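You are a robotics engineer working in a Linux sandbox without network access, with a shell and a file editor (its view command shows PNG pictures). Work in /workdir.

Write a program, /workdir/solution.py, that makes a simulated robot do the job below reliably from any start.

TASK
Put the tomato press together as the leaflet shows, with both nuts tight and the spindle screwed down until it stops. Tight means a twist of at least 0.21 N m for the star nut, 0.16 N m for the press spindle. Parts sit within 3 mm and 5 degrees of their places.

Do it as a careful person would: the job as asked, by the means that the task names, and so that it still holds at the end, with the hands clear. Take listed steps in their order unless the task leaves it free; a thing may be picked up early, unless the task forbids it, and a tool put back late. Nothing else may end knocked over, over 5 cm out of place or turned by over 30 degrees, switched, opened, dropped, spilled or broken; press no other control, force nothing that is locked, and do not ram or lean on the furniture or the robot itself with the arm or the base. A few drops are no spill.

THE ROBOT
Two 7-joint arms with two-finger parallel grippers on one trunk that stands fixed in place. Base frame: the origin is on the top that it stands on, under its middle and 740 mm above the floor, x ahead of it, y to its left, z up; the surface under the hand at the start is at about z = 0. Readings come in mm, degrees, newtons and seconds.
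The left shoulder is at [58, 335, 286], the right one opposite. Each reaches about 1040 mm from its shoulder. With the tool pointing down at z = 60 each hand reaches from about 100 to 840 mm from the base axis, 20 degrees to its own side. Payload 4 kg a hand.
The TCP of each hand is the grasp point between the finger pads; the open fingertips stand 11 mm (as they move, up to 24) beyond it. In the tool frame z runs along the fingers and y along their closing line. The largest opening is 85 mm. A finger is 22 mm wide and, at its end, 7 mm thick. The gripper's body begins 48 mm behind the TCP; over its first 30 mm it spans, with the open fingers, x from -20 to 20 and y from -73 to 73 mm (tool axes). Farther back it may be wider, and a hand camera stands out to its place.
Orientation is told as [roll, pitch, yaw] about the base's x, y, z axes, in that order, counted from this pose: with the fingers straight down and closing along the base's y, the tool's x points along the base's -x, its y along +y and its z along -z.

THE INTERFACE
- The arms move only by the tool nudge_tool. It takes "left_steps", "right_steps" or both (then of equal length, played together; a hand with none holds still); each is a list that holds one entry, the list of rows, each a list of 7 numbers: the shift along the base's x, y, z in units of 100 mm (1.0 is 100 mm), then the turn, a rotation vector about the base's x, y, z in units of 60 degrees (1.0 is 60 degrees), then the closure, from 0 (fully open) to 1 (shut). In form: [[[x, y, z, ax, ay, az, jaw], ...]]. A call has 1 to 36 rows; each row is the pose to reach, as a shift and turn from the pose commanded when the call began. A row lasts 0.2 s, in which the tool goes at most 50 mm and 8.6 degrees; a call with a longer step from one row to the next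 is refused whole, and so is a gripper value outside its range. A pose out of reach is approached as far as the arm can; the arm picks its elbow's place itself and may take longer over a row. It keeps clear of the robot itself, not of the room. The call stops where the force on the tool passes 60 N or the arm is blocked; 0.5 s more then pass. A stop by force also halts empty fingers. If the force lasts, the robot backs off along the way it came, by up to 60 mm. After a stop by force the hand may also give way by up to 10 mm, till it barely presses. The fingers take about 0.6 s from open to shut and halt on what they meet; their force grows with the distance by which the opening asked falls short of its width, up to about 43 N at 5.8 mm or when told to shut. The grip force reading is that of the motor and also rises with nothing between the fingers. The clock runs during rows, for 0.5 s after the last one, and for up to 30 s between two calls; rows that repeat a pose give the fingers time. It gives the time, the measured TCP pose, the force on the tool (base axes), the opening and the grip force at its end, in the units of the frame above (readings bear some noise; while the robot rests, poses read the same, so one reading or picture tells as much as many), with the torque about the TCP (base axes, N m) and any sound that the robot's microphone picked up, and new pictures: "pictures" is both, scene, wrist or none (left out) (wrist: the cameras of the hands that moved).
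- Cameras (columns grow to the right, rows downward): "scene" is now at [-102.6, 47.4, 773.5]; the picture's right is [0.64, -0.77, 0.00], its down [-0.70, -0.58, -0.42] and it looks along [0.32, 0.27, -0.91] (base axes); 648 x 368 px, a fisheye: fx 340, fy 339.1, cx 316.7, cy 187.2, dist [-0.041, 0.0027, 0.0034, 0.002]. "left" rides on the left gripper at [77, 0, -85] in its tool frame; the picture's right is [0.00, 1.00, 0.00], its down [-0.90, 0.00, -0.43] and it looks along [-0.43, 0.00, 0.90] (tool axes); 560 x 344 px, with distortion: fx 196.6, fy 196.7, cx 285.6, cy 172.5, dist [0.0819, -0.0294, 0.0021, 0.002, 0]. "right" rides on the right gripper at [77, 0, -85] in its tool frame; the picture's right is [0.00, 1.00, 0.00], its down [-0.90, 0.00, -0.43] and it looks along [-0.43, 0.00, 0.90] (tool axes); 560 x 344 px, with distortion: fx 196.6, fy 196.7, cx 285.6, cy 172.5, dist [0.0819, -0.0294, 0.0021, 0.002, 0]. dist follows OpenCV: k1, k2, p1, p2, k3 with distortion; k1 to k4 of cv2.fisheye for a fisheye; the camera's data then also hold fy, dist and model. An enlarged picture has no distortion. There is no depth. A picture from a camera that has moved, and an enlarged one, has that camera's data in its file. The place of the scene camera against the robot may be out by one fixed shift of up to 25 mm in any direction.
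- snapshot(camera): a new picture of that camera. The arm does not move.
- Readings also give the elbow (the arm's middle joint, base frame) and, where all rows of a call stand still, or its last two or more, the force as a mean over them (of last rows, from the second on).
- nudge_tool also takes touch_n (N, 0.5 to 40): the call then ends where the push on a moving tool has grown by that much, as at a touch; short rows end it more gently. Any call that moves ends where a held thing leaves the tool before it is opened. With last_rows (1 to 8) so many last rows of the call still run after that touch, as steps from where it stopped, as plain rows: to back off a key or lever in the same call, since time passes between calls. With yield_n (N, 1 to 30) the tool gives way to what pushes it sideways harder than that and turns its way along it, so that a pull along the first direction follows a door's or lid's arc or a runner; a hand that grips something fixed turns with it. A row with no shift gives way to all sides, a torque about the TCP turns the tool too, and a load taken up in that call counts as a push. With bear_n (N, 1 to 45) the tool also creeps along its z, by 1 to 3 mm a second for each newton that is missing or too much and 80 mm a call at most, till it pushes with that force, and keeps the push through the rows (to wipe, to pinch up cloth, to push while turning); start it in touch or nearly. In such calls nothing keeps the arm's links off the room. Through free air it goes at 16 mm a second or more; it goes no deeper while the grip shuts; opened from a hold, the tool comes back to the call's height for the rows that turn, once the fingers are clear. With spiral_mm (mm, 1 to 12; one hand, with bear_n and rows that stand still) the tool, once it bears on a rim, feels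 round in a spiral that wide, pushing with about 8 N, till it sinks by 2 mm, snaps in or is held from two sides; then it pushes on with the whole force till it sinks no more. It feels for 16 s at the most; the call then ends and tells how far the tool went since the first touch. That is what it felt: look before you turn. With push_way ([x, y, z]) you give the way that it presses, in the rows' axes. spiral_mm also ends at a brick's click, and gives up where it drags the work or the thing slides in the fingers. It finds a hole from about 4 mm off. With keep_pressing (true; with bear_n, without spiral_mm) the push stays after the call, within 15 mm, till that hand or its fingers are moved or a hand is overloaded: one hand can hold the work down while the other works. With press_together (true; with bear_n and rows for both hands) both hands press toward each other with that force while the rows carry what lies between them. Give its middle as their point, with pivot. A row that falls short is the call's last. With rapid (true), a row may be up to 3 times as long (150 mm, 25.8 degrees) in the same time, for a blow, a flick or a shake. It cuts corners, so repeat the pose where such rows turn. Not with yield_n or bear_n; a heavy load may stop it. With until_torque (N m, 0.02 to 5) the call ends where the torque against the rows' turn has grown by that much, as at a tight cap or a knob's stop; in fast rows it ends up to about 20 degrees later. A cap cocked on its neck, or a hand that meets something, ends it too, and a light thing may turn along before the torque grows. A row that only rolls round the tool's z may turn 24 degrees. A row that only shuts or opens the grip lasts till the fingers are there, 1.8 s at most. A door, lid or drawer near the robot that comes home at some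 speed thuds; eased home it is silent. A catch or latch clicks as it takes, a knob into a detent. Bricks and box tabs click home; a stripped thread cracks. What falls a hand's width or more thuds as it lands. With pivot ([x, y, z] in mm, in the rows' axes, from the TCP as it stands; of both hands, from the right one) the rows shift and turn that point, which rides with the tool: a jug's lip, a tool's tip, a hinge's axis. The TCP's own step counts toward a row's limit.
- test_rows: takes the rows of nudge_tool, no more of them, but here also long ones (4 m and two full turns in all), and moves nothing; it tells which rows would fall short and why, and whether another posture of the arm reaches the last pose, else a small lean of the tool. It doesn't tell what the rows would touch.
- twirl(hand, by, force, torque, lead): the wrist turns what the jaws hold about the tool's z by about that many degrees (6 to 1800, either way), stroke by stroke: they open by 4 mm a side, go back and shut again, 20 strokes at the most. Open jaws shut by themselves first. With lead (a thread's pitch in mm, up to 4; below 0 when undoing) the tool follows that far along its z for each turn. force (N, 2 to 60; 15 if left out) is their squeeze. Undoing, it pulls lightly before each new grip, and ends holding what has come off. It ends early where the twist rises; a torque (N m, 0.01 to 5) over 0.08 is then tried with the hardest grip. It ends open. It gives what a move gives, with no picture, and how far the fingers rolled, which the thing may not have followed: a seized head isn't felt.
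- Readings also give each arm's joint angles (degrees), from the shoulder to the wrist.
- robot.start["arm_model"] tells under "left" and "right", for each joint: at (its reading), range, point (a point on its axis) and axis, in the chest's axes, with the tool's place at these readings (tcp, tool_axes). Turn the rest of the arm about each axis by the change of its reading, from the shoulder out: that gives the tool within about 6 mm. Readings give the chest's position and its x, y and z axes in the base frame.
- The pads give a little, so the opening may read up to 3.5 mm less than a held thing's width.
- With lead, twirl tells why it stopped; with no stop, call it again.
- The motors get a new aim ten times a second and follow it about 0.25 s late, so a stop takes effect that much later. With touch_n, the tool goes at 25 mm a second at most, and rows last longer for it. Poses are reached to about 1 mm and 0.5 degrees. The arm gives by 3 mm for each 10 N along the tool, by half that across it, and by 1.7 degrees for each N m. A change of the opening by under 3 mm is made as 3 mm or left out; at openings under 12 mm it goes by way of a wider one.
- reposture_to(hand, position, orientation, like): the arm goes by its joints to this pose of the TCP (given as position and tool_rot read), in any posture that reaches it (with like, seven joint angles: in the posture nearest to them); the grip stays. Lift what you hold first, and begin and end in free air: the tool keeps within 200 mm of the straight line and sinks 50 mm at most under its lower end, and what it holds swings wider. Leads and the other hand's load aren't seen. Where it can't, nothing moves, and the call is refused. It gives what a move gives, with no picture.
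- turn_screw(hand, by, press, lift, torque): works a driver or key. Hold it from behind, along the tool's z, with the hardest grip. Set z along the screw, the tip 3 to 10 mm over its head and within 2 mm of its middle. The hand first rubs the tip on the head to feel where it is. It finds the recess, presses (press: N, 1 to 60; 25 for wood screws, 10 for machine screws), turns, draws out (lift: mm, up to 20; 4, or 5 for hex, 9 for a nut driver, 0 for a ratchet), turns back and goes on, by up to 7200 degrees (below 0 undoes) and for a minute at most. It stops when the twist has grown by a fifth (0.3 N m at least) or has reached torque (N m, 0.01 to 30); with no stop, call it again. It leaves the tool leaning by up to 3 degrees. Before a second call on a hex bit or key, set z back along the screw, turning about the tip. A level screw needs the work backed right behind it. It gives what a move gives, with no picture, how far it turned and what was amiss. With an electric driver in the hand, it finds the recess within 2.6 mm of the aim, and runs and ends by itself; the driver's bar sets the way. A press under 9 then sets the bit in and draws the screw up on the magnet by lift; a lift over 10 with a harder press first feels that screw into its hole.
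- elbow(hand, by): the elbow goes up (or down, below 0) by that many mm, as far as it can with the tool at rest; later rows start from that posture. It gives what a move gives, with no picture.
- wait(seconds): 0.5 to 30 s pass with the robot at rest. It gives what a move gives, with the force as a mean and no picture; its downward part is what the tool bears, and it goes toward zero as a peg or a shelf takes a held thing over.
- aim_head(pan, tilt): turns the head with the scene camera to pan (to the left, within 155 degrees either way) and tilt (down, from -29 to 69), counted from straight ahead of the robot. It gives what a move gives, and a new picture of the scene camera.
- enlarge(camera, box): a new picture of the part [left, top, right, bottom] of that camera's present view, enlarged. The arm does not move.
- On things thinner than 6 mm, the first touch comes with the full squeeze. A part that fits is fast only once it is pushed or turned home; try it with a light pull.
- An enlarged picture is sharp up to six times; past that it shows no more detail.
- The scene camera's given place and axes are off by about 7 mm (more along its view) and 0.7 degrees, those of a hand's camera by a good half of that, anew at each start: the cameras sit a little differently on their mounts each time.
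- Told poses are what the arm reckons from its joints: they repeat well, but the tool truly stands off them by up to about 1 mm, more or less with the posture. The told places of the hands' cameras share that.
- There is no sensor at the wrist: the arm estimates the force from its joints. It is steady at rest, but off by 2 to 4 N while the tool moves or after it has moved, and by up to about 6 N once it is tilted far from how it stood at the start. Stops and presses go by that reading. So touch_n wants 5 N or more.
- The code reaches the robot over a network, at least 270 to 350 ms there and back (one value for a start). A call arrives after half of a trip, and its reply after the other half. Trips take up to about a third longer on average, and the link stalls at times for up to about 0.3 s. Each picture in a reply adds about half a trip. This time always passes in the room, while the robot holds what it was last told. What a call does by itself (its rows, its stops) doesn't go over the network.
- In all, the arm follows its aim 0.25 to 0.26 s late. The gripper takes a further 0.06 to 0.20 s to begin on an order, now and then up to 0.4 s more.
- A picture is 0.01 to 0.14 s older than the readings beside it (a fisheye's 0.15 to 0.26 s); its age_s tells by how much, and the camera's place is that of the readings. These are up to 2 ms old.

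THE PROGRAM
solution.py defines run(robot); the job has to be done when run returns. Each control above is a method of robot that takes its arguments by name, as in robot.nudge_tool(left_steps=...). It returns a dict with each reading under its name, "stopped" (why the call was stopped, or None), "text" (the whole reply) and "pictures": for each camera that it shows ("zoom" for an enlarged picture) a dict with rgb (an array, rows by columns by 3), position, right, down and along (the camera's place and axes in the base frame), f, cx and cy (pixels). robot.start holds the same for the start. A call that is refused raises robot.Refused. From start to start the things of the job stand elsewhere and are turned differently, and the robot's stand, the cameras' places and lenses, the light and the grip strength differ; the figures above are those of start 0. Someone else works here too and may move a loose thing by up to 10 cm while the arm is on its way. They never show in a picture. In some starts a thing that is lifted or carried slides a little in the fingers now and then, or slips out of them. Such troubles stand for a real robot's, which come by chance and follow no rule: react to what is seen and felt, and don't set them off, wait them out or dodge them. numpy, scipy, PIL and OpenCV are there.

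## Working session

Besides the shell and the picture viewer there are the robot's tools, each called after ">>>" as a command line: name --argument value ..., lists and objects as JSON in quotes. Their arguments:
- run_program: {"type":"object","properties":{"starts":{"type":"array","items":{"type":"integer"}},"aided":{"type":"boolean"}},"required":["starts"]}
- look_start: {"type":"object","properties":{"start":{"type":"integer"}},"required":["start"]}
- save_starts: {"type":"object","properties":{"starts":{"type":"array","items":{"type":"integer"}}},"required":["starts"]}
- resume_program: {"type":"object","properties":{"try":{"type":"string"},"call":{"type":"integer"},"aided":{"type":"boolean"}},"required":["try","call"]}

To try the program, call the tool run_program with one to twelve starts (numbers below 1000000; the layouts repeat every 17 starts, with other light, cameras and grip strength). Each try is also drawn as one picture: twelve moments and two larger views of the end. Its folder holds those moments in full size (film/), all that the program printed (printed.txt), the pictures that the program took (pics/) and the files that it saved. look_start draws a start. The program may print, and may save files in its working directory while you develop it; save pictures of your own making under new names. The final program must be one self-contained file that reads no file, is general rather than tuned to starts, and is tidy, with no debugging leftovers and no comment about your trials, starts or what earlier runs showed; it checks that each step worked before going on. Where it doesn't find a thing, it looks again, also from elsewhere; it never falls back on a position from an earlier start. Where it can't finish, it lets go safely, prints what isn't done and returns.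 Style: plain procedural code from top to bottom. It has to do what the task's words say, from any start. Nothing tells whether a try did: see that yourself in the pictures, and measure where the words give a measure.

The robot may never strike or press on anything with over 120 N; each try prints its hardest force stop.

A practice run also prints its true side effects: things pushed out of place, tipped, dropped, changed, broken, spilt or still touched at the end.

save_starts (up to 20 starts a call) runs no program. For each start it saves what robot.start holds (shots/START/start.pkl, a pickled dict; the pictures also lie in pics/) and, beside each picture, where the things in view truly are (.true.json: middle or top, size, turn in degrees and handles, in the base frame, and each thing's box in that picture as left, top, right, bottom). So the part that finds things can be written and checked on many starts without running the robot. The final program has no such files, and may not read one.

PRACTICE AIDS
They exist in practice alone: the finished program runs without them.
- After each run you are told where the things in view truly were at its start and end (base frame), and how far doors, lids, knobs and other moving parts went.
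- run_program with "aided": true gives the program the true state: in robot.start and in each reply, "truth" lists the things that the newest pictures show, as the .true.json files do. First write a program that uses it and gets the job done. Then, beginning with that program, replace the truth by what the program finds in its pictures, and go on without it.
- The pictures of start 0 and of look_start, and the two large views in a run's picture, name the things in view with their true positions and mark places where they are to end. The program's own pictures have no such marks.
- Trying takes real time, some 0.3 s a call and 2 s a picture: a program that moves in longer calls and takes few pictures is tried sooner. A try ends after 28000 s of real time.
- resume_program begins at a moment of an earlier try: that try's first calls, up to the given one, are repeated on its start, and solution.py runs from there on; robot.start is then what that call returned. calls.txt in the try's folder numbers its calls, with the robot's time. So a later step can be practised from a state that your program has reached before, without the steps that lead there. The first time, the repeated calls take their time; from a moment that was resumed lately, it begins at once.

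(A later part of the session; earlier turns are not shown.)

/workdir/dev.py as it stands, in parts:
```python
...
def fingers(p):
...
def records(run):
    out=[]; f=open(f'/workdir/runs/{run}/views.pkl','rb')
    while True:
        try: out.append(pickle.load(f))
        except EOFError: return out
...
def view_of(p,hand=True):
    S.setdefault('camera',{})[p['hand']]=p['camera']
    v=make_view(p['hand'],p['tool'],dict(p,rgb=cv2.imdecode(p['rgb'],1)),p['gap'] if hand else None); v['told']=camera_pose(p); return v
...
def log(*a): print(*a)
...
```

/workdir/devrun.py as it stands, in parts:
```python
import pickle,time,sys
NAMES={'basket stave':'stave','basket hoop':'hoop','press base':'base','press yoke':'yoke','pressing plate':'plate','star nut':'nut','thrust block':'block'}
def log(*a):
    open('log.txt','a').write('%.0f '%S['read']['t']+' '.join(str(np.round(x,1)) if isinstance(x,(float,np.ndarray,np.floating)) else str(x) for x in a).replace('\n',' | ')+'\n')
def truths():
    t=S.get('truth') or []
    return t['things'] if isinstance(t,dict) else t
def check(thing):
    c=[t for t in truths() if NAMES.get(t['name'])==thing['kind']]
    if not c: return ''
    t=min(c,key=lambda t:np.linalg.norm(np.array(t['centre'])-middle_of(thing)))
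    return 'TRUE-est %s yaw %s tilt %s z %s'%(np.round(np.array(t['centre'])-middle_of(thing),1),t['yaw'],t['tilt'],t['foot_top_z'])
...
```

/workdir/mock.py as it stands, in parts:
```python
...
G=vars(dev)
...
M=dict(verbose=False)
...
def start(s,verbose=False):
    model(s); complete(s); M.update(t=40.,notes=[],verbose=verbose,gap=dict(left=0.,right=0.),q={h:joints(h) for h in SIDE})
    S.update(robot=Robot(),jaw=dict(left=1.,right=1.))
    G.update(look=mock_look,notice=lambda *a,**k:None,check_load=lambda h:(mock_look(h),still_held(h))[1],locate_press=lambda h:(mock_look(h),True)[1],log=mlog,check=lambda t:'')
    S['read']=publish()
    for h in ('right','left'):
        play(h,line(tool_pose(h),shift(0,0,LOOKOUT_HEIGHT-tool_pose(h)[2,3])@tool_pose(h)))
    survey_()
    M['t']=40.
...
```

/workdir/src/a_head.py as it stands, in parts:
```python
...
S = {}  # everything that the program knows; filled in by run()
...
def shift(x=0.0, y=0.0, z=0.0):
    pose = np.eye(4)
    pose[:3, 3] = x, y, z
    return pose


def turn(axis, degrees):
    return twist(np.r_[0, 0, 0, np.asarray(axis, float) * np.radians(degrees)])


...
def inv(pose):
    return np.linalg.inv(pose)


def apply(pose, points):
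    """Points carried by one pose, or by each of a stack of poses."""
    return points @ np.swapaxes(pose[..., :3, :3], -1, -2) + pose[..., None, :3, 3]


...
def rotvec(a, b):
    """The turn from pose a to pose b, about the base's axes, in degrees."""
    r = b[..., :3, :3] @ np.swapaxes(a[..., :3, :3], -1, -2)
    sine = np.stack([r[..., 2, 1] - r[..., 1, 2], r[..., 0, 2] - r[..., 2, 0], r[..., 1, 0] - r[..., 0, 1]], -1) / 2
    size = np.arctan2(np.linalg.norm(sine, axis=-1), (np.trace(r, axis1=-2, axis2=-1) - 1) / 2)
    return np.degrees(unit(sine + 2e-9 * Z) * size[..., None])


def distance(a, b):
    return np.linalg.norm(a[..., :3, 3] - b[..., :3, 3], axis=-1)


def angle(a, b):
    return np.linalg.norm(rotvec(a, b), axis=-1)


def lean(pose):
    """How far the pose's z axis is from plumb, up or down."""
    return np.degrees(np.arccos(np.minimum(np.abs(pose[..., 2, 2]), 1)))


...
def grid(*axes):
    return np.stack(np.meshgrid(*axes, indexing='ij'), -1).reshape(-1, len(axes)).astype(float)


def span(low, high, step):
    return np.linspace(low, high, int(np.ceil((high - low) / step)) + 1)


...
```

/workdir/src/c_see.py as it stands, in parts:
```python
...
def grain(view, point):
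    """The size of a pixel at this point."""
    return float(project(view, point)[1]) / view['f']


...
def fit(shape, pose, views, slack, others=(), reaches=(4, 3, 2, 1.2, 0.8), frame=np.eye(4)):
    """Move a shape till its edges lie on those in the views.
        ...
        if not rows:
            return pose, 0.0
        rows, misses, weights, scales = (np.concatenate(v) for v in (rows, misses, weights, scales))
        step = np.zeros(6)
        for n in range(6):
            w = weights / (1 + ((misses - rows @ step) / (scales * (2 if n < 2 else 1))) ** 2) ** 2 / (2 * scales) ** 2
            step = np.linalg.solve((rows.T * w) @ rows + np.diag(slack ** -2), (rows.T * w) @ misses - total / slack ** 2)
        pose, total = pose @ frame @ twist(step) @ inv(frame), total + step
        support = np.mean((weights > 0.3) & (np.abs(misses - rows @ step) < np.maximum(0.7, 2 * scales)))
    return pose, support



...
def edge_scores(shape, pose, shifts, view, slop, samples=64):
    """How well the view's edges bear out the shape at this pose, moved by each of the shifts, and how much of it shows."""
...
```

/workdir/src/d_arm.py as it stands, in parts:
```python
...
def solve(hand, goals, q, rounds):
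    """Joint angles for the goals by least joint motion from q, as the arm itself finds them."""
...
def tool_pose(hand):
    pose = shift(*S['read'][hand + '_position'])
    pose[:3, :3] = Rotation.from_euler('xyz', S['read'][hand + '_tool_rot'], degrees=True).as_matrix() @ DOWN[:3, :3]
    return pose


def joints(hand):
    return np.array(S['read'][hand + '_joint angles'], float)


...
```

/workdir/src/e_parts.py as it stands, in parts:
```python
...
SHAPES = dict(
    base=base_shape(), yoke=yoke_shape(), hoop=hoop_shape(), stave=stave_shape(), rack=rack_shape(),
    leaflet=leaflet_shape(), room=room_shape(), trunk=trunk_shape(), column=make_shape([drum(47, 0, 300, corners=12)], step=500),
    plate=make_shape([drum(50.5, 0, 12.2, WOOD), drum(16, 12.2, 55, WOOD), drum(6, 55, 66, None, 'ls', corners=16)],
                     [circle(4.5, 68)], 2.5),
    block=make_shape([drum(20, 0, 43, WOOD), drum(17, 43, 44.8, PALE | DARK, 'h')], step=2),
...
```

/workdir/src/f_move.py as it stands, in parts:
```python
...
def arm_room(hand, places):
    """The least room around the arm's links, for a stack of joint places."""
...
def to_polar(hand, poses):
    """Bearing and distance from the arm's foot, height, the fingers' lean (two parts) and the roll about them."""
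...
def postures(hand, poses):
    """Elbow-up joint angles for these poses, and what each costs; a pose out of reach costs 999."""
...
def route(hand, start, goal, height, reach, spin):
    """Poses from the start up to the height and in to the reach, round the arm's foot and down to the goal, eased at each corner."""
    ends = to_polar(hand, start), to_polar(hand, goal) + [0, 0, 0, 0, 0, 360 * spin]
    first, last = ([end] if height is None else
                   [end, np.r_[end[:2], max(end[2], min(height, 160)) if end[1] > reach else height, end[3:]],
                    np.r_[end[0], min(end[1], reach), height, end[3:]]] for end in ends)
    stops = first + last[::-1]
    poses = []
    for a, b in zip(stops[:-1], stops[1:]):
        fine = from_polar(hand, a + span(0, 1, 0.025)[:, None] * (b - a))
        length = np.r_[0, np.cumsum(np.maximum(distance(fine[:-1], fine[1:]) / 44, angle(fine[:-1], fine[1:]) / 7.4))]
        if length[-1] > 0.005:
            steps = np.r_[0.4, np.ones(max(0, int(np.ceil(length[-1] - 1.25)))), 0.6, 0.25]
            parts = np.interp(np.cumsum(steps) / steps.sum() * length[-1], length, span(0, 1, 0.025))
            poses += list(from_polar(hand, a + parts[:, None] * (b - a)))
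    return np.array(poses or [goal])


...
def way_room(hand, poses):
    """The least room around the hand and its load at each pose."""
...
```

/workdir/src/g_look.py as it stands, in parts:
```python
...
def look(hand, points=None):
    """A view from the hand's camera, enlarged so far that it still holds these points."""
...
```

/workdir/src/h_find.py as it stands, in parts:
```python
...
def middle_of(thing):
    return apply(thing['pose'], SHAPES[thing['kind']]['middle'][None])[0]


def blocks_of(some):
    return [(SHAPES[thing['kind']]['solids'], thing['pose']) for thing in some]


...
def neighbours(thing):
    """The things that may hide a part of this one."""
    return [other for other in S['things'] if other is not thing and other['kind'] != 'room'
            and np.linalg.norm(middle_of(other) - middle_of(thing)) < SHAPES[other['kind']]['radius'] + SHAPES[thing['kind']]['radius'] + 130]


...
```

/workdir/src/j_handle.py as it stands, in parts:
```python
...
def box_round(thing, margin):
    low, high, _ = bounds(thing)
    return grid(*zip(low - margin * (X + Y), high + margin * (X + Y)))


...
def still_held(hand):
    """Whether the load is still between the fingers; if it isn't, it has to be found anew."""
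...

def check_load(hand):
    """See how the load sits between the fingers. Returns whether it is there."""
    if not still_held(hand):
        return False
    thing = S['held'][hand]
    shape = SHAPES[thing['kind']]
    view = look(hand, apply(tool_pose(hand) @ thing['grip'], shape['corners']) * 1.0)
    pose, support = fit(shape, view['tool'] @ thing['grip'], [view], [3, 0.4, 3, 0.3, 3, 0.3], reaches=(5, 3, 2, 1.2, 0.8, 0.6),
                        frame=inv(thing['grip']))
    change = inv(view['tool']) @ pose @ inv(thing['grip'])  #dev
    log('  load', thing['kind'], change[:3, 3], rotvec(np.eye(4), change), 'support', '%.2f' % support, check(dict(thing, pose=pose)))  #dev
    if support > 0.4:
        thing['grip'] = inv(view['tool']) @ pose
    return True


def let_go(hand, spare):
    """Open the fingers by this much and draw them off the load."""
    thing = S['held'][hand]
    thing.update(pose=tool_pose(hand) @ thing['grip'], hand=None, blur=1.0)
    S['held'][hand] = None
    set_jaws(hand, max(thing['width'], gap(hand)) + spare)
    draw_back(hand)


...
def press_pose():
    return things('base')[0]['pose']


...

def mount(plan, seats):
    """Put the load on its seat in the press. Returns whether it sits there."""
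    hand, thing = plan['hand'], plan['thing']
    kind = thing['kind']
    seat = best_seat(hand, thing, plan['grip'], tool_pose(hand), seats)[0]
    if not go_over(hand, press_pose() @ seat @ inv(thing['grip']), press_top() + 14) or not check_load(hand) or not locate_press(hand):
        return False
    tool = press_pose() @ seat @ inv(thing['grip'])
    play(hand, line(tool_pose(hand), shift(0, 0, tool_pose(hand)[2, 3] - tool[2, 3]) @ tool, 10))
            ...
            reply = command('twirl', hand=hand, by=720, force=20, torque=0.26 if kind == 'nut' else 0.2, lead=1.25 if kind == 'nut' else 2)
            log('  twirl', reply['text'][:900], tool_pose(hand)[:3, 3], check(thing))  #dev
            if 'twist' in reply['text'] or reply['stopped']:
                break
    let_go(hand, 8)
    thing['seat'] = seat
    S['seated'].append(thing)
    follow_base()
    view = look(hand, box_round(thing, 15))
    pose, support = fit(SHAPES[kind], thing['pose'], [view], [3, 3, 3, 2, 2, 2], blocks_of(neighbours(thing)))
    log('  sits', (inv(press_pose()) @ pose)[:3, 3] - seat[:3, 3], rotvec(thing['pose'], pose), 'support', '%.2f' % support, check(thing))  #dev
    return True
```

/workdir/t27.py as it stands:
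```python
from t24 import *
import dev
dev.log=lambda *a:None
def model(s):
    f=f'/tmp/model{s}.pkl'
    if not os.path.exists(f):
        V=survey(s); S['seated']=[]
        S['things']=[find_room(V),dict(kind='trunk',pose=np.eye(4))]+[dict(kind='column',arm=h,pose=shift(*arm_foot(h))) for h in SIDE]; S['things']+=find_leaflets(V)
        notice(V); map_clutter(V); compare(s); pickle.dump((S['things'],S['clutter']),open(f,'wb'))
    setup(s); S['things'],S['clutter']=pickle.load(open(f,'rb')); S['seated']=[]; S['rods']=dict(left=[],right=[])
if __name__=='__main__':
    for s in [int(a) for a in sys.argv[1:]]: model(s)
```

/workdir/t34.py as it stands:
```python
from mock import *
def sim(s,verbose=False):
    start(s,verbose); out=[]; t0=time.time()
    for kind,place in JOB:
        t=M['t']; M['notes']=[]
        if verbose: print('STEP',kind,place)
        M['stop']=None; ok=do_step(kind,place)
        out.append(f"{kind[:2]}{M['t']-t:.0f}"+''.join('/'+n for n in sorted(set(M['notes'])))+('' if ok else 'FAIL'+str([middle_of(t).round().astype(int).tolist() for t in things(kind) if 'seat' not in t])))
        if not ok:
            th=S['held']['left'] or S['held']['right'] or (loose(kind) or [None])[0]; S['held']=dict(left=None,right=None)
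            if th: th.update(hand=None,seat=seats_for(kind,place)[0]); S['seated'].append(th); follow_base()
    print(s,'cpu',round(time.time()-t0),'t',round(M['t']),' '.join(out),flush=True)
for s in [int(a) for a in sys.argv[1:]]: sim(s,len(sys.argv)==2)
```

```bash
cd /workdir; python3 - <<'E'
s=open('src/j_handle.py').read()
a=s.index('def check_load('); b=s.index("def let_go(")
s=s[:a]+'''def fit_load(thing, view):
    """The pose of a thing that may have slid or turned between the pads, and how well the view bears it out."""
    shape, tool = SHAPES[thing['kind']], view['tool']
    shifts = grid(span(-12, 12, 1), [0], span(-5, 17, 1)) @ tool[:3, :3].T
    turned = [tool @ turn(Y, a) @ thing['grip'] for a in span(-15, 15, np.clip(100 / shape['radius'], 1, 3))]
    scores = np.array([edge_scores(shape, pose, shifts, view, 1 / grain(view, tool[:3, 3]), 200)[0] for pose in turned])
    guesses = [tool @ thing['grip']] + [shift(*shifts[scores[n].argmax()]) @ turned[n] for n in np.argsort(-scores.max(1))[:3]]
    fits = [fit(shape, guess, [view], [3, 0.4, 3, 0.3, 3, 0.3], reaches=(2.5, 1.6, 1.1, 0.8, 0.6), frame=inv(guess) @ tool) for guess in guesses]
    return fits[np.argmax([support + 0.02 * (n == 0) for n, (_, support) in enumerate(fits)])]


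def check_load(hand):
    """See how the load sits between the fingers. Returns whether it is there."""
    if not still_held(hand):
        return False
    thing = S['held'][hand]
    corners = apply(thing['grip'], SHAPES[thing['kind']]['corners'])
    view = look(hand, apply(tool_pose(hand), np.vstack([corners + 5 * X, corners + 12 * Z - 5 * X])))
    pose, support = fit_load(thing, view)
    change = inv(view['tool']) @ pose @ inv(thing['grip'])  #dev
    log('  load', thing['kind'], change[:3, 3], rotvec(np.eye(4), change), 'support', '%.2f' % support, check(dict(thing, pose=pose)))  #dev
    if support > 0.4:
        thing['grip'] = inv(view['tool']) @ pose
    return True


'''+s[b:]
a=s.index("    view = look(hand, box_round(thing, 15))")
s=s[:a]+'''    return sits(hand, thing)
'''
s=s.replace('''def mount(plan, seats):''','''def sits(hand, thing):
    """Whether a new picture shows a part on its seat."""
    view = look(hand, box_round(thing, 15))
    pose, support = fit(SHAPES[thing['kind']], thing['pose'], [view], [3, 3, 3, 2, 2, 2], blocks_of(neighbours(thing)))
    log('  sits', (inv(press_pose()) @ pose)[:3, 3] - thing['seat'][:3, 3], rotvec(thing['pose'], pose), 'support', '%.2f' % support, check(thing))  #dev
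    return True


def mount(plan, seats):''')
open('src/j_handle.py','w').write(s)
s=open('mock.py').read()
s=s.replace("log=mlog,","log=mlog,sits=lambda *a:True,")
open('mock.py','w').write(s)
s=open('dev.py').read()
s+='''
NAMES={'basket stave':'stave','basket hoop':'hoop','press base':'base','press yoke':'yoke','pressing plate':'plate','star nut':'nut','thrust block':'block'}
def true_of(p,thing):
    c=[t for t in p['truth'] if NAMES.get(t['name'])==thing['kind']]
    if not c: return ''
    t=min(c,key=lambda t:np.linalg.norm(np.array(t['centre'])-middle_of(thing)))
    return 'TRUE-est %s yaw %s tilt %s z %s'%(np.round(np.array(t['centre'])-middle_of(thing),1),t['yaw'],t['tilt'],t['foot_top_z'])
'''
open('dev.py','w').write(s)
E
cat > t35.py <<'E'
from dev import *
for run in sys.argv[1:]:
  for i,p in enumerate(records(run)):
    if p['tag']!='check_load': continue
    v=view_of(p); th=[t for t in p['things'] if t.get('hand')][0]; t=time.time(); pose,sup=fit_load(th,v); t=time.time()-t
    ch=inv(v['tool'])@pose@inv(th['grip'])
    print(i,th['kind'],ch[:3,3],rotvec(np.eye(4),ch),'%.2f'%sup,'lean %.1f'%lean(pose),true_of(p,dict(th,pose=pose)),'%.2fs'%t)
E
python3 t35.py 011_start16
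(python3 t34.py 0 1 2 3 4 5 6 7 8 > /tmp/o1 2>&1 &  python3 t34.py 9 10 11 12 13 14 15 16 > /tmp/o2 2>&1; wait; cat /tmp/o1 /tmp/o2 | cut -c1-600)
```

```text
11 stave [ 0.03 -0.17 -0.75] [-0.4  -0.13  0.06] 0.94 lean 0.5 TRUE-est [-0.4  0.5 -0.2] yaw -27.0 tilt 1 z [126.0, 226.0] 0.07s
13 stave [-0.14 -0.02 -0.02] [ 0.07  0.09 -0.02] 0.96 lean 0.2 TRUE-est [-0.8  0.1 -0.7] yaw -27.0 tilt 0 z [49.0, 149.0] 0.07s
18 stave [ 1.97 -0.07  3.13] [-0.06 -0.41  0.01] 0.97 lean 0.5 TRUE-est [ 0.4  0.3 -0.5] yaw -171.0 tilt 0 z [130.0, 230.0] 0.07s
20 stave [-4.34 -0.05  7.15] [-0.08 11.72  0.03] 0.80 lean 11.5 TRUE-est [-6.5 -0.7  1.6] yaw -171.0 tilt 1 z [45.0, 146.0] 0.07s
26 stave [-0.99 -0.01  0.19] [-0.08  2.88 -0.14] 0.80 lean 2.9 TRUE-est [-0.2 -0.2 -0.2] yaw -100.0 tilt 177 z [17.0, 117.0] 0.07s
29 stave [-3.27 -0.08  4.03] [ 0.12  9.88 -0.01] 0.91 lean 10.1 TRUE-est [2.8 3.6 0.6] yaw -135.0 tilt 180 z [131.0, 231.0] 0.07s
31 stave [ 0.04 -0.    0.06] [ 0.05 -0.04 -0.01] 0.95 lean 0.3 TRUE-est [-0.2  0.  -0.3] yaw -135.0 tilt 180 z [50.0, 150.0] 0.07s
37 stave [ 0.23 -0.03 -0.04] [-0.04 -0.04 -0.27] 0.99 lean 0.3 TRUE-est [-0.3  0.2  0.8] yaw 41.0 tilt 180 z [18.0, 118.0] 0.08s
40 stave [-0.47 -0.18 -0.4 ] [-0.43  0.15  0.05] 0.96 lean 0.3 TRUE-est [ 0.5 -0.3 -0.4] yaw 81.0 tilt 180 z [133.0, 233.0] 0.07s
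42 stave [-1.62  0.08  4.04] [-0.13  9.28  0.  ] 0.84 lean 9.0 TRUE-est [-1.6 -6.8  3. ] yaw 81.0 tilt 180 z [49.0, 149.0] 0.07s
0 cpu 8 t 904 pl53 bl28 st30 st55 st54 st53 st55 st59 st55 st54 st80 st0FAIL[[291, 1079, 5]] ho49 yo0FAIL[[197, 1166, 32]] nu67 nu66 sp104
1 cpu 10 t 887 pl16/repostFAIL[[-74, 126, 33]] bl26 st30 st31 st55 st74 st52 st53 st0FAIL[[723, 390, 5], [767, 373, 5], [744, 452, 5], [709, 417, 5]] st83 st78 st13FAIL[[709, 417, 5]] ho33/repost yo27 nu94 nu89 sp93
2 cpu 9 t 835 pl15/repostFAIL[[-133, 193, 33]] bl27 st32 st80 st55 st56 st18FAIL[[613, 720, 5], [773, 436, 5], [597, 363, 5], [719, 313, 5], [684, 604, 5], [435, 769, 5]] st54 st54 st55 st56 st56 ho51 yo28 nu68 nu66 sp25FAIL[[69, -142, 18]]
3 cpu 7 t 836 pl28 bl25 st32 st56 st54 st53 st56 st54 st76 st54 st0FAIL[[607, 400, 5], [714, 645, 5]] st0FAIL[[714, 645, 5]] ho26 yo27 nu94 nu66 sp93
4 cpu 34 t 550 pl17/repostFAIL[[-125, -77, 33]] bl36/repost st32 st15/repostFAIL[[430, 329, 5], [532, 646, 5], [571, 486, 5], [341, 568, 5], [318, 483, 5], [236, 399, 5], [607, 235, 5], [421, 398, 18], [53, 443, 5]] st12/repostFAIL[[532, 646, 5], [571, 486, 5], [341, 568, 5], [318, 483, 5], [236, 399, 5], [607, 235, 5], [421, 398, 18], [53, 443, 5]] st12/repostFAIL[[571, 486, 5], [341, 568, 5], [318, 483, 5], [236, 399, 5], [607, 235, 5], [421, 398, 18], [53, 443, 5]] st12/repostFAIL[[341, 568, 5], [318, 483, 5], [236, 399, 5], [607, 235, 5], [421, 398, 18], [53, 443, 5]] st12/repostFAIL[[318,
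5 cpu 7 t 829 pl30 bl29 st58 st55 st57 st52 st57 st79 st53 st76 st37FAIL[[300, 779, 5], [34, 558, 50]] st0FAIL[[300, 779, 5]] ho28 yo27 nu65 nu67 sp18/repostFAIL[[95, 219, 18]]
6 cpu 12 t 1056 pl28 bl50 st56 st54 st58 st56 st54 st55 st54 st71 st66/repost st58 ho25 yo28 nu87 nu124FAIL[[296, 3, 11]] sp92
7 cpu 12 t 769 pl30/repostFAIL[[-67, 142, 33]] bl33 st54 st79 st15/repostFAIL[[589, 280, 5], [331, -57, 5], [496, 674, 5], [628, 785, 5], [688, 400, 5], [658, 535, 5], [836, 578, 5], [713, 557, 5]] st12/repostFAIL[[331, -57, 5], [496, 674, 5], [628, 785, 5], [688, 400, 5], [658, 535, 5], [836, 578, 5], [713, 557, 5]] st53 st15FAIL[[628, 785, 5], [688, 400, 5], [658, 535, 5], [836, 578, 5], [713, 557, 5]] st52 st0FAIL[[658, 535, 5], [836, 578, 5], [713, 557, 5]] st75 st0FAIL[[836, 578, 5]] ho54 yo28 nu66 nu96 sp69
8 cpu 6 t 882 pl28 bl29 st27 st28 st55 st53 st74 st58 st54 st74 st57 st0FAIL[] ho27 yo28 nu90 nu65 sp95
9 cpu 8 t 991 pl30 bl25 st30 st55 st55 st53 st55 st99 st55 st74 st55 st56 ho49 yo33 nu69 nu65 sp91
10 cpu 7 t 772 pl31 bl29 st34 st29 st27 st28 st29 st54 st53 st57 st55 st55 ho46 yo27 nu69 nu68 sp42/repostFAIL[[265, 112, 18]]
11 cpu 7 t 973 pl29 bl28 st56 st55 st76 st57 st59 st77 st57 st77 st54 st0FAIL[[208, 1047, 5]] ho50 yo27 nu70 nu66 sp94
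12 cpu 8 t 844 pl29 bl30 st59 st58 st55 st55 st61 st77 st54 st53 st0FAIL[[308, 825, 5], [395, 846, 5]] st0FAIL[[395, 846, 5]] ho51 yo28 nu88 nu68 sp38/repostFAIL[[199, 147, 18]]
13 cpu 6 t 767 pl31 bl32 st55 st52 st54 st54 st55 st54 st61/repost/short10/short5 st55 st58 st0FAIL[[451, 808, 5]] ho28 yo0FAIL[[439, 1008, 32]] nu67 nu71 sp0FAIL[[424, 343, 18]]
14 cpu 7 t 867 pl30 bl28 st56 st55 st53 st77 st53 st53 st75 st53 st55 st0FAIL[[153, 852, 5]] ho51 yo28 nu68 nu0FAIL[] sp91
15 cpu 25 t 561 pl16/repostFAIL[[-64, 180, 33]] bl27 st57 st21/repostFAIL[[550, 377, 5], [536, 423, 5], [405, 149, 5], [522, 289, 5], [446, 599, 5], [580, 716, 5], [347, 551, 5], [722, 639, 5], [457, 692, 5]] st12/repostFAIL[[536, 423, 5], [405, 149, 5], [522, 289, 5], [446, 599, 5], [580, 716, 5], [347, 551, 5], [722, 639, 5], [457, 692, 5]] st12/repostFAIL[[405, 149, 5], [522, 289, 5], [446, 599, 5], [580, 716, 5], [347, 551, 5], [722, 639, 5], [457, 692, 5]] st12/repostFAIL[[522, 289, 5], [446, 599, 5], [580, 716, 5], [347, 551, 5], [722, 639, 5], [457, 692, 5]] st12/repostFAIL[[446, 599, 5
16 cpu 10 t 700 pl28 bl16/repostFAIL[[27, 240, 22]] st31 st28 st54 st59 st78 st14FAIL[[608, 311, 5], [652, 726, 5], [534, 672, 5], [698, 404, 5], [651, 347, 5]] st52 st13FAIL[[652, 726, 5], [698, 404, 5], [651, 347, 5]] st77 st16/repostFAIL[[652, 726, 5]] ho25 yo27 nu69 nu70 sp0FAIL[[96, 21, 18]]
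```

```bash
cd /workdir; python3 - <<'E'
s=open('src/j_handle.py').read()
a=s.index("    guesses = [tool @ thing['grip']]"); b=s.index("def check_load(")
s=s[:a]+'''    best = {len(turned) // 2, *np.argsort(-scores.max(1))[:3]}
    guesses = [tool @ thing['grip']] + [shift(*shifts[scores[n].argmax()]) @ turned[n] for n in best]
    fits = [fit(shape, guess, [view], [3, 0.4, 3, 0.3, 2, 0.3], reaches=(2.5, 1.6, 1.0, 0.6, 0.4), frame=inv(guess) @ tool) for guess in guesses]
    return max(fits, key=lambda each: each[1] - 0.01 * angle(each[0], guesses[0]) - 0.003 * distance(each[0], guesses[0]))


'''+s[b:]
s=s.replace("for a in span(-15, 15, np.clip(100 / shape['radius'], 1, 3))]","for a in span(-15, 15, 1 if shape['radius'] > 60 else 2.5)]")
open('src/j_handle.py','w').write(s)
s=open('src/c_see.py').read()
s=s.replace("< np.maximum(0.7, 2 * scales)))","< np.maximum(min(0.7, reach), 2 * scales)))")
open('src/c_see.py','w').write(s)
s=open('mock.py').read()
s+='''
_find=G['find_route']
def find_dbg(hand,goal,then=()):
    r=_find(hand,goal,then)
    if r is None and M['verbose']:
        st=tool_pose(hand); print('NOROUTE',hand,to_polar(hand,st).round(),joints(hand).round(),'->',to_polar(hand,goal).round(),postures(hand,np.array([goal,*then[-1:]]))[0].round().tolist(),way_room(hand,np.array([st,goal])))
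        for reach in (999,300,185):
          for h in (max(st[2,3],goal[2,3]),340):
            for spin in (-1,0,1):
                if abs(to_polar(hand,goal)[5]-to_polar(hand,st)[5]+360*spin)>370: continue
                P=route(hand,st,goal,h,reach,spin); w=way_room(hand,P); q=joints(hand)[None]; why='ok'
                for i,pose in enumerate([*P,*then]):
                    q,miss,pl=solve(hand,pose,q,3)
                    if miss[0]>1.5: why='miss at %d/%d %s'%(i,len(P),q[0].round()); break
                    if arm_room(hand,pl)[0]<=0: why='arm at %d/%d %s'%(i,len(P),q[0].round()); break
                print('    ',reach,round(h),spin,'room %.0f at %d'%(w.min(),w.argmin()),why)
        if M.get('halt'): raise SystemExit
    return r
G['find_route']=find_dbg
M['halt']=os.environ.get('HALT')
'''
open('mock.py','w').write(s)
E
python3 t35.py 011_start16; for s in 1 4 15 16; do HALT=1 python3 t34.py $s | grep -A20 NOROUTE | grep -v "spin" | awk 'NR==1 || $3==0'; done
```

```text
11 stave [ 0.42 -0.19 -1.01] [-0.42 -0.31  0.06] 0.94 lean 0.7 TRUE-est [-0.6  0.6 -0.5] yaw -27.0 tilt 1 z [126.0, 226.0] 0.07s
13 stave [ 0.1  -0.01 -0.43] [ 0.08  0.03 -0.03] 0.96 lean 0.1 TRUE-est [-1.   0.2 -1.1] yaw -27.0 tilt 0 z [49.0, 149.0] 0.07s
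18 stave [ 1.76 -0.08  3.38] [-0.06 -0.33  0.01] 0.96 lean 0.5 TRUE-est [ 0.5  0.3 -0.3] yaw -171.0 tilt 0 z [130.0, 230.0] 0.07s
20 stave [ 0.5  -0.04  4.25] [-0.01 -1.14  0.03] 0.84 lean 1.4 TRUE-est [0.2 0.3 0. ] yaw -171.0 tilt 1 z [45.0, 146.0] 0.07s
26 stave [-1.12 -0.04  0.42] [-0.1   2.85 -0.18] 0.81 lean 2.9 TRUE-est [-0.3 -0.1  0.1] yaw -100.0 tilt 177 z [17.0, 117.0] 0.08s
29 stave [ 1.69 -0.08  2.01] [-0.11  0.03 -0.01] 0.88 lean 0.3 TRUE-est [ 0.1  0.5 -0.6] yaw -135.0 tilt 180 z [131.0, 231.0] 0.07s
31 stave [ 0.13  0.   -0.07] [ 0.05 -0.07 -0.  ] 0.94 lean 0.3 TRUE-est [-0.2  0.1 -0.5] yaw -135.0 tilt 180 z [50.0, 150.0] 0.07s
37 stave [ 0.18 -0.03 -0.01] [-0.01 -0.03 -0.33] 0.99 lean 0.3 TRUE-est [-0.3  0.2  0.9] yaw 41.0 tilt 180 z [18.0, 118.0] 0.08s
40 stave [-0.46 -0.2  -0.43] [-0.46  0.15  0.04] 0.96 lean 0.4 TRUE-est [ 0.5 -0.3 -0.4] yaw 81.0 tilt 180 z [133.0, 233.0] 0.07s
42 stave [-0.09 -0.03  0.08] [ 0.1   0.01 -0.04] 0.79 lean 0.4 TRUE-est [-0.3 -0.1 -0.4] yaw 81.0 tilt 180 z [49.0, 149.0] 0.07s
NOROUTE left [-62. 300. 430.  -0.   5.  -0.] [ 58.   2.  -4.  82.   0. 101.   0.] -> [-127.  255.  155.   16.   12.  -53.] [[144.0, 18.0, 4.0, 122.0, 14.0, 56.0, 30.0], [146.0, 32.0, 8.0, 130.0, 16.0, 34.0, 26.0]] [18. 18.]
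     999 430 0 room -27 at 9 arm at 8/27 [ 80.   3. -25.  83.   8. 105.  20.]
     999 340 0 room -27 at 13 arm at 11/28 [ 77.   3. -22.  98.   7.  88.  15.]
     300 430 0 room -27 at 9 arm at 8/27 [ 80.   3. -25.  83.   8. 105.  20.]
     300 340 0 room -27 at 13 arm at 11/28 [ 77.   3. -22.  98.   7.  88.  15.]
     185 430 0 room 5 at 14 ok
     185 340 0 room 6 at 15 ok
NOROUTE left [-62. 300. 430.  -0.   5.  -0.] [ 20.   4. -46.  81.   3. 101.  -3.] -> [-110.  421.  154.  -36.   17.   65.] [[85.0, 44.0, -10.0, 85.0, -22.0, 80.0, -39.0], [87.0, 57.0, -11.0, 83.0, -22.0, 70.0, -38.0]] [18.    6.63]
     999 430 0 room 1 at 7 arm at 20/19 [ 73.  61. -38.  77.   1.  73. -56.]
     999 340 0 room 2 at 11 arm at 21/20 [ 73.  61. -38.  77.   1.  73. -56.]
     300 430 0 room -26 at 9 arm at 6/20 [ 50.  21. -51.  78. -17. 109. -59.]
     300 340 0 room -25 at 14 arm at 10/22 [ 49.  25. -50.  91. -13.  95. -54.]
     185 430 0 room -24 at 18 arm at 15/26 [ 38.  22. -61.  97. -13.  96. -55.]
     185 340 0 room -24 at 18 arm at 16/26 [ 43.  27. -56. 104. -10.  84. -53.]
NOROUTE left [-62. 300. 430.  -0.   5.  -0.] [ 20.   4. -45.  81.   3. 101.  -3.] -> [-130.  213.  155.    2.   20.   -5.] [[131.0, 17.0, -0.0, 124.0, 1.0, 59.0, 3.0], [131.0, 32.0, 0.0, 133.0, 2.0, 36.0, 2.0]] [18. 18.]
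     999 430 0 room -25 at 7 arm at 5/21 [ 42.   6. -63.  83.   5. 108.  -3.]
     999 340 0 room -26 at 9 arm at 9/22 [ 42.   7. -63.  98.   6.  91.  -5.]
     300 430 0 room -25 at 7 arm at 5/21 [ 42.   6. -63.  83.   5. 108.  -3.]
     300 340 0 room -26 at 9 arm at 9/22 [ 42.   7. -63.  98.   6.  91.  -5.]
     185 430 0 room -3 at 12 ok
     185 340 0 room -3 at 13 ok
NOROUTE left [ -6. 340.  94.  -0.   0.   6.] [-11.  27. -23. 123.  18.  34. -25.] -> [-120.  125.  153.   20.   35.  -30.] [[139.0, 24.0, 1.0, 129.0, 8.0, 66.0, 6.0], [139.0, 43.0, 2.0, 137.0, 11.0, 40.0, 2.0]] [ 9.74 18.  ]
     999 153 0 room -17 at 18 arm at 18/27 [ 54.  31. -56. 123.  27.  70. -28.]
     999 340 0 room -14 at 25 arm at 23/38 [ 40.  13. -73. 103.  14. 103.  -8.]
     300 153 0 room -9 at 21 arm at 21/30 [ 53.  30. -57. 125.  27.  69. -29.]
     300 340 0 room -7 at 27 arm at 25/40 [ 36.  11. -76. 104.  13. 102.  -6.]
     185 153 0 room 10 at 26 arm at 24/33 [ 50.  28. -63. 131.  26.  67. -32.]
     185 340 0 room 11 at 0 arm at 26/42 [  5. -17. -72. 109.   1.  98.  28.]
```

```bash
cd /workdir; python3 - <<'E'
s=open('src/f_move.py').read()
s=s.replace("np.r_[end[0], min(end[1], reach), height, end[3:]]] for end in ends)","np.r_[end[0], min(end[1], reach), height, end[3:5] * (reach > 200), end[5]]] for end in ends)")
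open('src/f_move.py','w').write(s)
E
for s in 1 2 4 5 7 10 12 13 15 16; do echo == $s; python3 t34.py $s | grep  "NOROUTE\|^     [0-9]\|STEP" | awk '/STEP/{st=$0;n=0} /NOROUTE/{n++; if(n==1 && c++<3){print st; print; p=1} else p=0} /^     /{if(p&&$3==0&&$2==340)print}' ; done
```

```text
== 1
STEP stave 9
NOROUTE left [  7. 712.  65.   0.  -0. -12.] [ -1.  73.  31.  26. -30.  85.  19.] -> [ 39. 437. 153.  -0.  -0.  -9.] [[-39.0, 27.0, -0.0, 102.0, 0.0, 51.0, 9.0], [-39.0, 41.0, -0.0, 108.0, 0.0, 31.0, 9.0]] [12.85 18.  ]
     999 340 0 room 13 at 0 miss at 2/28 [ -4.  72.  32.  14. -30. 100.  14.]
     300 340 0 room 13 at 0 miss at 2/33 [ -4.  72.  32.  14. -30.  99.  15.]
     185 340 0 room 13 at 0 miss at 2/38 [ -4.  72.  32.  14. -30.  99.  15.]
STEP hoop 0
NOROUTE left [  7. 712.  65.   0.  -0. -12.] [ -1.  73.  31.  26. -30.  85.  19.] -> [-53. 289. 152.   0.   0. -82.] [[52.0, 11.0, -1.0, 128.0, 0.0, 41.0, 82.0], [52.0, 32.0, -0.0, 136.0, 1.0, 12.0, 82.0]] [18. 18.]
     999 340 0 room 18 at 0 miss at 2/36 [ -4.  72.  32.  14. -30. 100.  14.]
     300 340 0 room 18 at 0 miss at 2/43 [ -4.  72.  32.  14. -30.  99.  15.]
     185 340 0 room 18 at 0 miss at 2/49 [ -4.  72.  32.  14. -30.  99.  15.]
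== 2
STEP stave 4
NOROUTE left [  2. 552.  65.   0.  -0. 143.] [  -1.   47.    2.   82.   -2.   51. -142.] -> [ 43. 436. 153.  -0.   0.  87.] [[-44.0, 27.0, -0.0, 102.0, 0.0, 51.0, -87.0], [-43.0, 41.0, -0.0, 108.0, 0.0, 31.0, -87.0]] [ 0.18 18.  ]
     999 340 0 room 0 at 0 ok
     300 340 0 room 0 at 0 ok
     185 340 0 room 0 at 0 ok
== 4
STEP plate 0
NOROUTE left [-62. 300. 430.  -0.   5.  -0.] [ 20.   4. -46.  81.   3. 101.  -3.] -> [-110.  421.  154.  -36.   17.   65.] [[85.0, 44.0, -10.0, 85.0, -22.0, 80.0, -39.0], [87.0, 57.0, -11.0, 83.0, -22.0, 70.0, -38.0]] [18.    6.63]
     999 340 0 room 2 at 11 arm at 21/20 [ 73.  61. -38.  77.   1.  73. -56.]
     300 340 0 room -25 at 14 arm at 10/22 [ 49.  25. -50.  91. -13.  95. -54.]
     185 340 0 room -25 at 15 arm at 14/24 [-14. -30. -77. 110. -32.  92.  -9.]
STEP block 0
NOROUTE left [-91. 557.  81. -14. -14. 136.] [  77.   41.   -8.   97.  -20.   31. -111.] -> [-28. 234. 167.  -5.  19.  14.] [[23.0, 17.0, -2.0, 120.0, -3.0, 63.0, -8.0], [22.0, 24.0, -2.0, 124.0, -3.0, 52.0, -7.0]] [14.83 18.  ]
     999 340 0 room 6 at 4 ok
     300 340 0 room 4 at 9 ok
     185 340 0 room -5 at 9 miss at 29/32 [144. -20. 107. 123.  14.  67. -31.]
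STEP stave 1
NOROUTE left [-43. 253. 149.  -4.  14.  16.] [ 57.  18.  24. 123. -11.  56.   0.] -> [120. 141. 155. -26.  20.  52.] [[-152.0, 17.0, -3.0, 133.0, -14.0, 61.0, -14.0], [-153.0, 42.0, -7.0, 142.0, -20.0, 27.0, -6.0]] [13.15 18.  ]
     999 340 0 room 18 at 0 miss at 45/42 [ -5. -55. 132. 143.  42.  33. -73.]
     300 340 0 room 18 at 0 miss at 45/42 [ -5. -55. 132. 143.  42.  33. -73.]
     185 340 0 room 15 at 0 miss at 55/52 [ -17.  -95.   89.  143.   63.   79. -118.]
== 5
STEP stave 8
NOROUTE left [ 97. 230. 143.  -0.  -0. -77.] [-161.   31.  -86.  136.   41.   50.   26.] -> [ 45. 241. 235.  -0.   0. -99.] [[-46.0, -4.0, -1.0, 125.0, -0.0, 59.0, 99.0], [-46.0, 11.0, -1.0, 138.0, 0.0, 31.0, 99.0]] [18. 18.]
     999 340 0 room 18 at 0 miss at 2/24 [-173.   31. -110.  125.   31.   69.   33.]
     300 340 0 room 18 at 0 miss at 2/24 [-173.   31. -110.  125.   31.   69.   33.]
     185 340 0 room 18 at 0 miss at 4/26 [-173.   31. -111.  129.   32.   67.   30.]
STEP spindle 0
NOROUTE left [  57.  406.  171.   -0.    0. -132.] [-96.  35. -59. 105.  34.  60.  99.] -> [-96. 144. 153.  31.  25. -51.] [[128.0, 24.0, 2.0, 130.0, 14.0, 65.0, 11.0], [127.0, 43.0, 4.0, 137.0, 20.0, 39.0, 4.0]] [18. 18.]
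     999 340 0 room 1 at 23 arm at 23/34 [ 41.  14. -75. 106.  20. 106.  18.]
     300 340 0 room 10 at 21 arm at 20/31 [ -9. -13. -97. 108.  11.  97.  52.]
     185 340 0 room 18 at 0 miss at 15/37 [-152.   21. -173.  116.    2.   85.   92.]
== 7
STEP stave 2
NOROUTE left [-15. 377. 149.  -6.  14.  24.] [-15.  36. -40.  99.  16.  66. -39.] -> [-55. 520. 155.  -3.  33.   5.] [[54.0, 64.0, 1.0, 36.0, -2.0, 113.0, -3.0], [54.0, 69.0, 0.0, 50.0, -2.0, 94.0, -3.0]] [13.1 18. ]
     999 340 0 room 17 at 17 miss at 11/24 [ 13.  43. -47.  52.  19. 115. -32.]
     300 340 0 room 15 at 0 miss at 28/33 [ 42.  68. -48.  37.  32. 115. -21.]
     185 340 0 room 15 at 0 miss at 30/35 [-115.  -66. -131.   40.  -36.  115.   16.]
STEP stave 3
NOROUTE left [-15. 377. 450.   0. -15.   5.] [15. -2. -0. 84. -0. 83. -4.] -> [-55. 520. 153.  -3.  33.   5.] [[54.0, 64.0, 1.0, 36.0, -2.0, 113.0, -3.0], [54.0, 69.0, 0.0, 50.0, -2.0, 94.0, -3.0]] [18. 18.]
     999 340 0 room 17 at 15 miss at 12/23 [ 43.  47. -11.  34.   5. 115.  -8.]
     300 340 0 room 18 at 0 arm at 29/28 [ 49.  69. -15.  40.   9. 106.  -9.]
     185 340 0 room 18 at 0 arm at 30/29 [ 48.  69. -19.  40.  13. 106. -11.]
STEP stave 5
NOROUTE left [  2. 622.  67.  33.  -5.  82.] [   9.   60.  -10.   65.   45.   69. -120.] -> [ 40. 341. 205. -54.  19.  70.] [[-77.0, 42.0, -12.0, 95.0, -29.0, 89.0, -32.0], [-78.0, 57.0, -13.0, 97.0, -26.0, 75.0, -26.0]] [ 5.69 18.  ]
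     999 340 0 room 6 at 0 ok
     300 340 0 room 6 at 0 ok
     185 340 0 room 6 at 0 ok
== 10
== 12
STEP spindle 0
NOROUTE left [ 61. 448. 171.   0.   0. 119.] [ -43.   28.   27.   99.  -15.   57. -104.] -> [-72. 207. 157.  71. -10.  67.] [[138.0, 48.0, 9.0, 128.0, 35.0, 71.0, -157.0], [141.0, 71.0, 17.0, 127.0, 35.0, 48.0, -162.0]] [16.38 18.  ]
     999 340 0 room -4 at 30 arm at 27/40 [  66.   15.  -35.  114.   42.  103. -146.]
     300 340 0 room 2 at 30 arm at 28/41 [  56.   17.  -53.  117.   39.  107. -153.]
     185 340 0 room 18 at 0 arm at 53/51 [ -15.  -81. -131.  122.   -5.   48. -112.]
== 13
STEP stave 6
NOROUTE left [ 59. 438. 143.  -0.  -0. -19.] [-99.  49. -70. 101.  50.  68. -26.] -> [ 91. 214. 235.  -0.   0.  49.] [[-92.0, -8.0, -1.0, 128.0, -0.0, 60.0, -49.0], [-92.0, 8.0, -1.0, 142.0, 0.0, 30.0, -49.0]] [18. 18.]
     999 340 0 room 18 at 0 miss at 17/28 [-173.   16. -109.  104.   15.   82.  -49.]
     300 340 0 room 18 at 0 miss at 19/31 [-173.   23. -120.  107.   20.   85.  -56.]
     185 340 0 room 18 at 0 miss at 18/33 [-173.   31. -135.  113.   21.   90.  -51.]
== 15
STEP stave 1
NOROUTE left [-21. 274. 149.   1.  15.  -6.] [  2.  22. -26. 117.  11.  58.  -8.] -> [ 46. 318. 155. -26. -21. 129.] [[-97.0, 16.0, -23.0, 138.0, -53.0, 33.0, -53.0], [-107.0, 55.0, -48.0, 142.0, -25.0, -13.0, -74.0]] [13.21 18.  ]
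     999 340 0 room 18 at 0 miss at 45/43 [-64.  35.  18. 143. -91.  43.  -5.]
     300 340 0 room 18 at 0 miss at 48/46 [-64.  35.  19. 143. -91.  43.  -5.]
     185 340 0 room 15 at 0 miss at 51/49 [-83.  35.  -8. 143. -94.  28.  -4.]
STEP stave 2
NOROUTE left [-21. 330. 450.   0. -15. 129.] [  20.   -8.   -0.   90.   -0.   84. -128.] -> [ 46. 318. 153. -26. -21. 129.] [[-97.0, 17.0, -23.0, 138.0, -54.0, 33.0, -52.0], [-107.0, 55.0, -48.0, 142.0, -25.0, -13.0, -74.0]] [18. 18.]
     999 340 0 room 18 at 0 miss at 25/24 [-36.  38.  59. 143. -81.  66. -13.]
     300 340 0 room 18 at 0 miss at 27/26 [ 60. -40. 126. 143. -19.   4. -81.]
     185 340 0 room 18 at 0 miss at 28/27 [ 59. -40. 125. 143.  -9.   4. -90.]
STEP stave 3
NOROUTE left [-21. 330. 450.   0. -15. 129.] [  20.   -8.   -0.   90.   -0.   84. -128.] -> [ 46. 318. 153. -26. -21. 129.] [[-97.0, 17.0, -23.0, 138.0, -54.0, 33.0, -52.0], [-107.0, 55.0, -48.0, 142.0, -25.0, -13.0, -74.0]] [18. 18.]
     999 340 0 room 18 at 0 miss at 25/24 [-36.  38.  59. 143. -81.  66. -13.]
     300 340 0 room 18 at 0 miss at 27/26 [ 60. -40. 126. 143. -19.   4. -81.]
     185 340 0 room 18 at 0 miss at 28/27 [ 59. -40. 125. 143.  -9.   4. -90.]
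== 16
STEP stave 5
NOROUTE left [ -6. 540.  67.  33.  -5.  81.] [  14.   52.  -17.   86.   53.   64. -134.] -> [ 40. 341. 221. -54.  19.  70.] [[-77.0, 40.0, -12.0, 95.0, -29.0, 91.0, -33.0], [-78.0, 55.0, -13.0, 97.0, -26.0, 76.0, -27.0]] [ 6.94 18.  ]
     999 340 0 room 7 at 0 ok
     300 340 0 room 7 at 0 ok
     185 340 0 room 7 at 0 ok
STEP stave 7
NOROUTE left [  0. 599.  65.  -0.  -0. 115.] [  -8.   54.  -16.   70.   15.   59. -124.] -> [ 37. 404. 153.  -0.  -0.  93.] [[-37.0, 24.0, -0.0, 108.0, 0.0, 48.0, -93.0], [-37.0, 39.0, -0.0, 115.0, 0.0, 27.0, -93.0]] [-0.69 18.  ]
     999 340 0 room -1 at 0 ok
     300 340 0 room 0 at 0 ok
     185 340 0 room 0 at 0 ok
STEP stave 9
NOROUTE left [ -6. 279. 149.  -0.  -0.  87.] [ -30.   15.  -43.  128.   16.   41. -104.] -> [ 29. 670. 155.  33.   0.  90.] [[-11.0, 65.0, 12.0, 34.0, 21.0, 88.0, -104.0], [-15.0, 82.0, 14.0, 19.0, 19.0, 87.0, -103.0]] [12.98 18.  ]
     999 340 0 room 18 at 0 miss at 17/26 [-14.  63. -23.  14.  56. 115. -90.]
     300 340 0 room 18 at 0 miss at 33/31 [ -18.   84.  -30.   14.   61.   96. -106.]
     185 340 0 room 14 at 0 miss at 36/34 [ -17.   83.  -23.   14.   54.   96. -106.]
```

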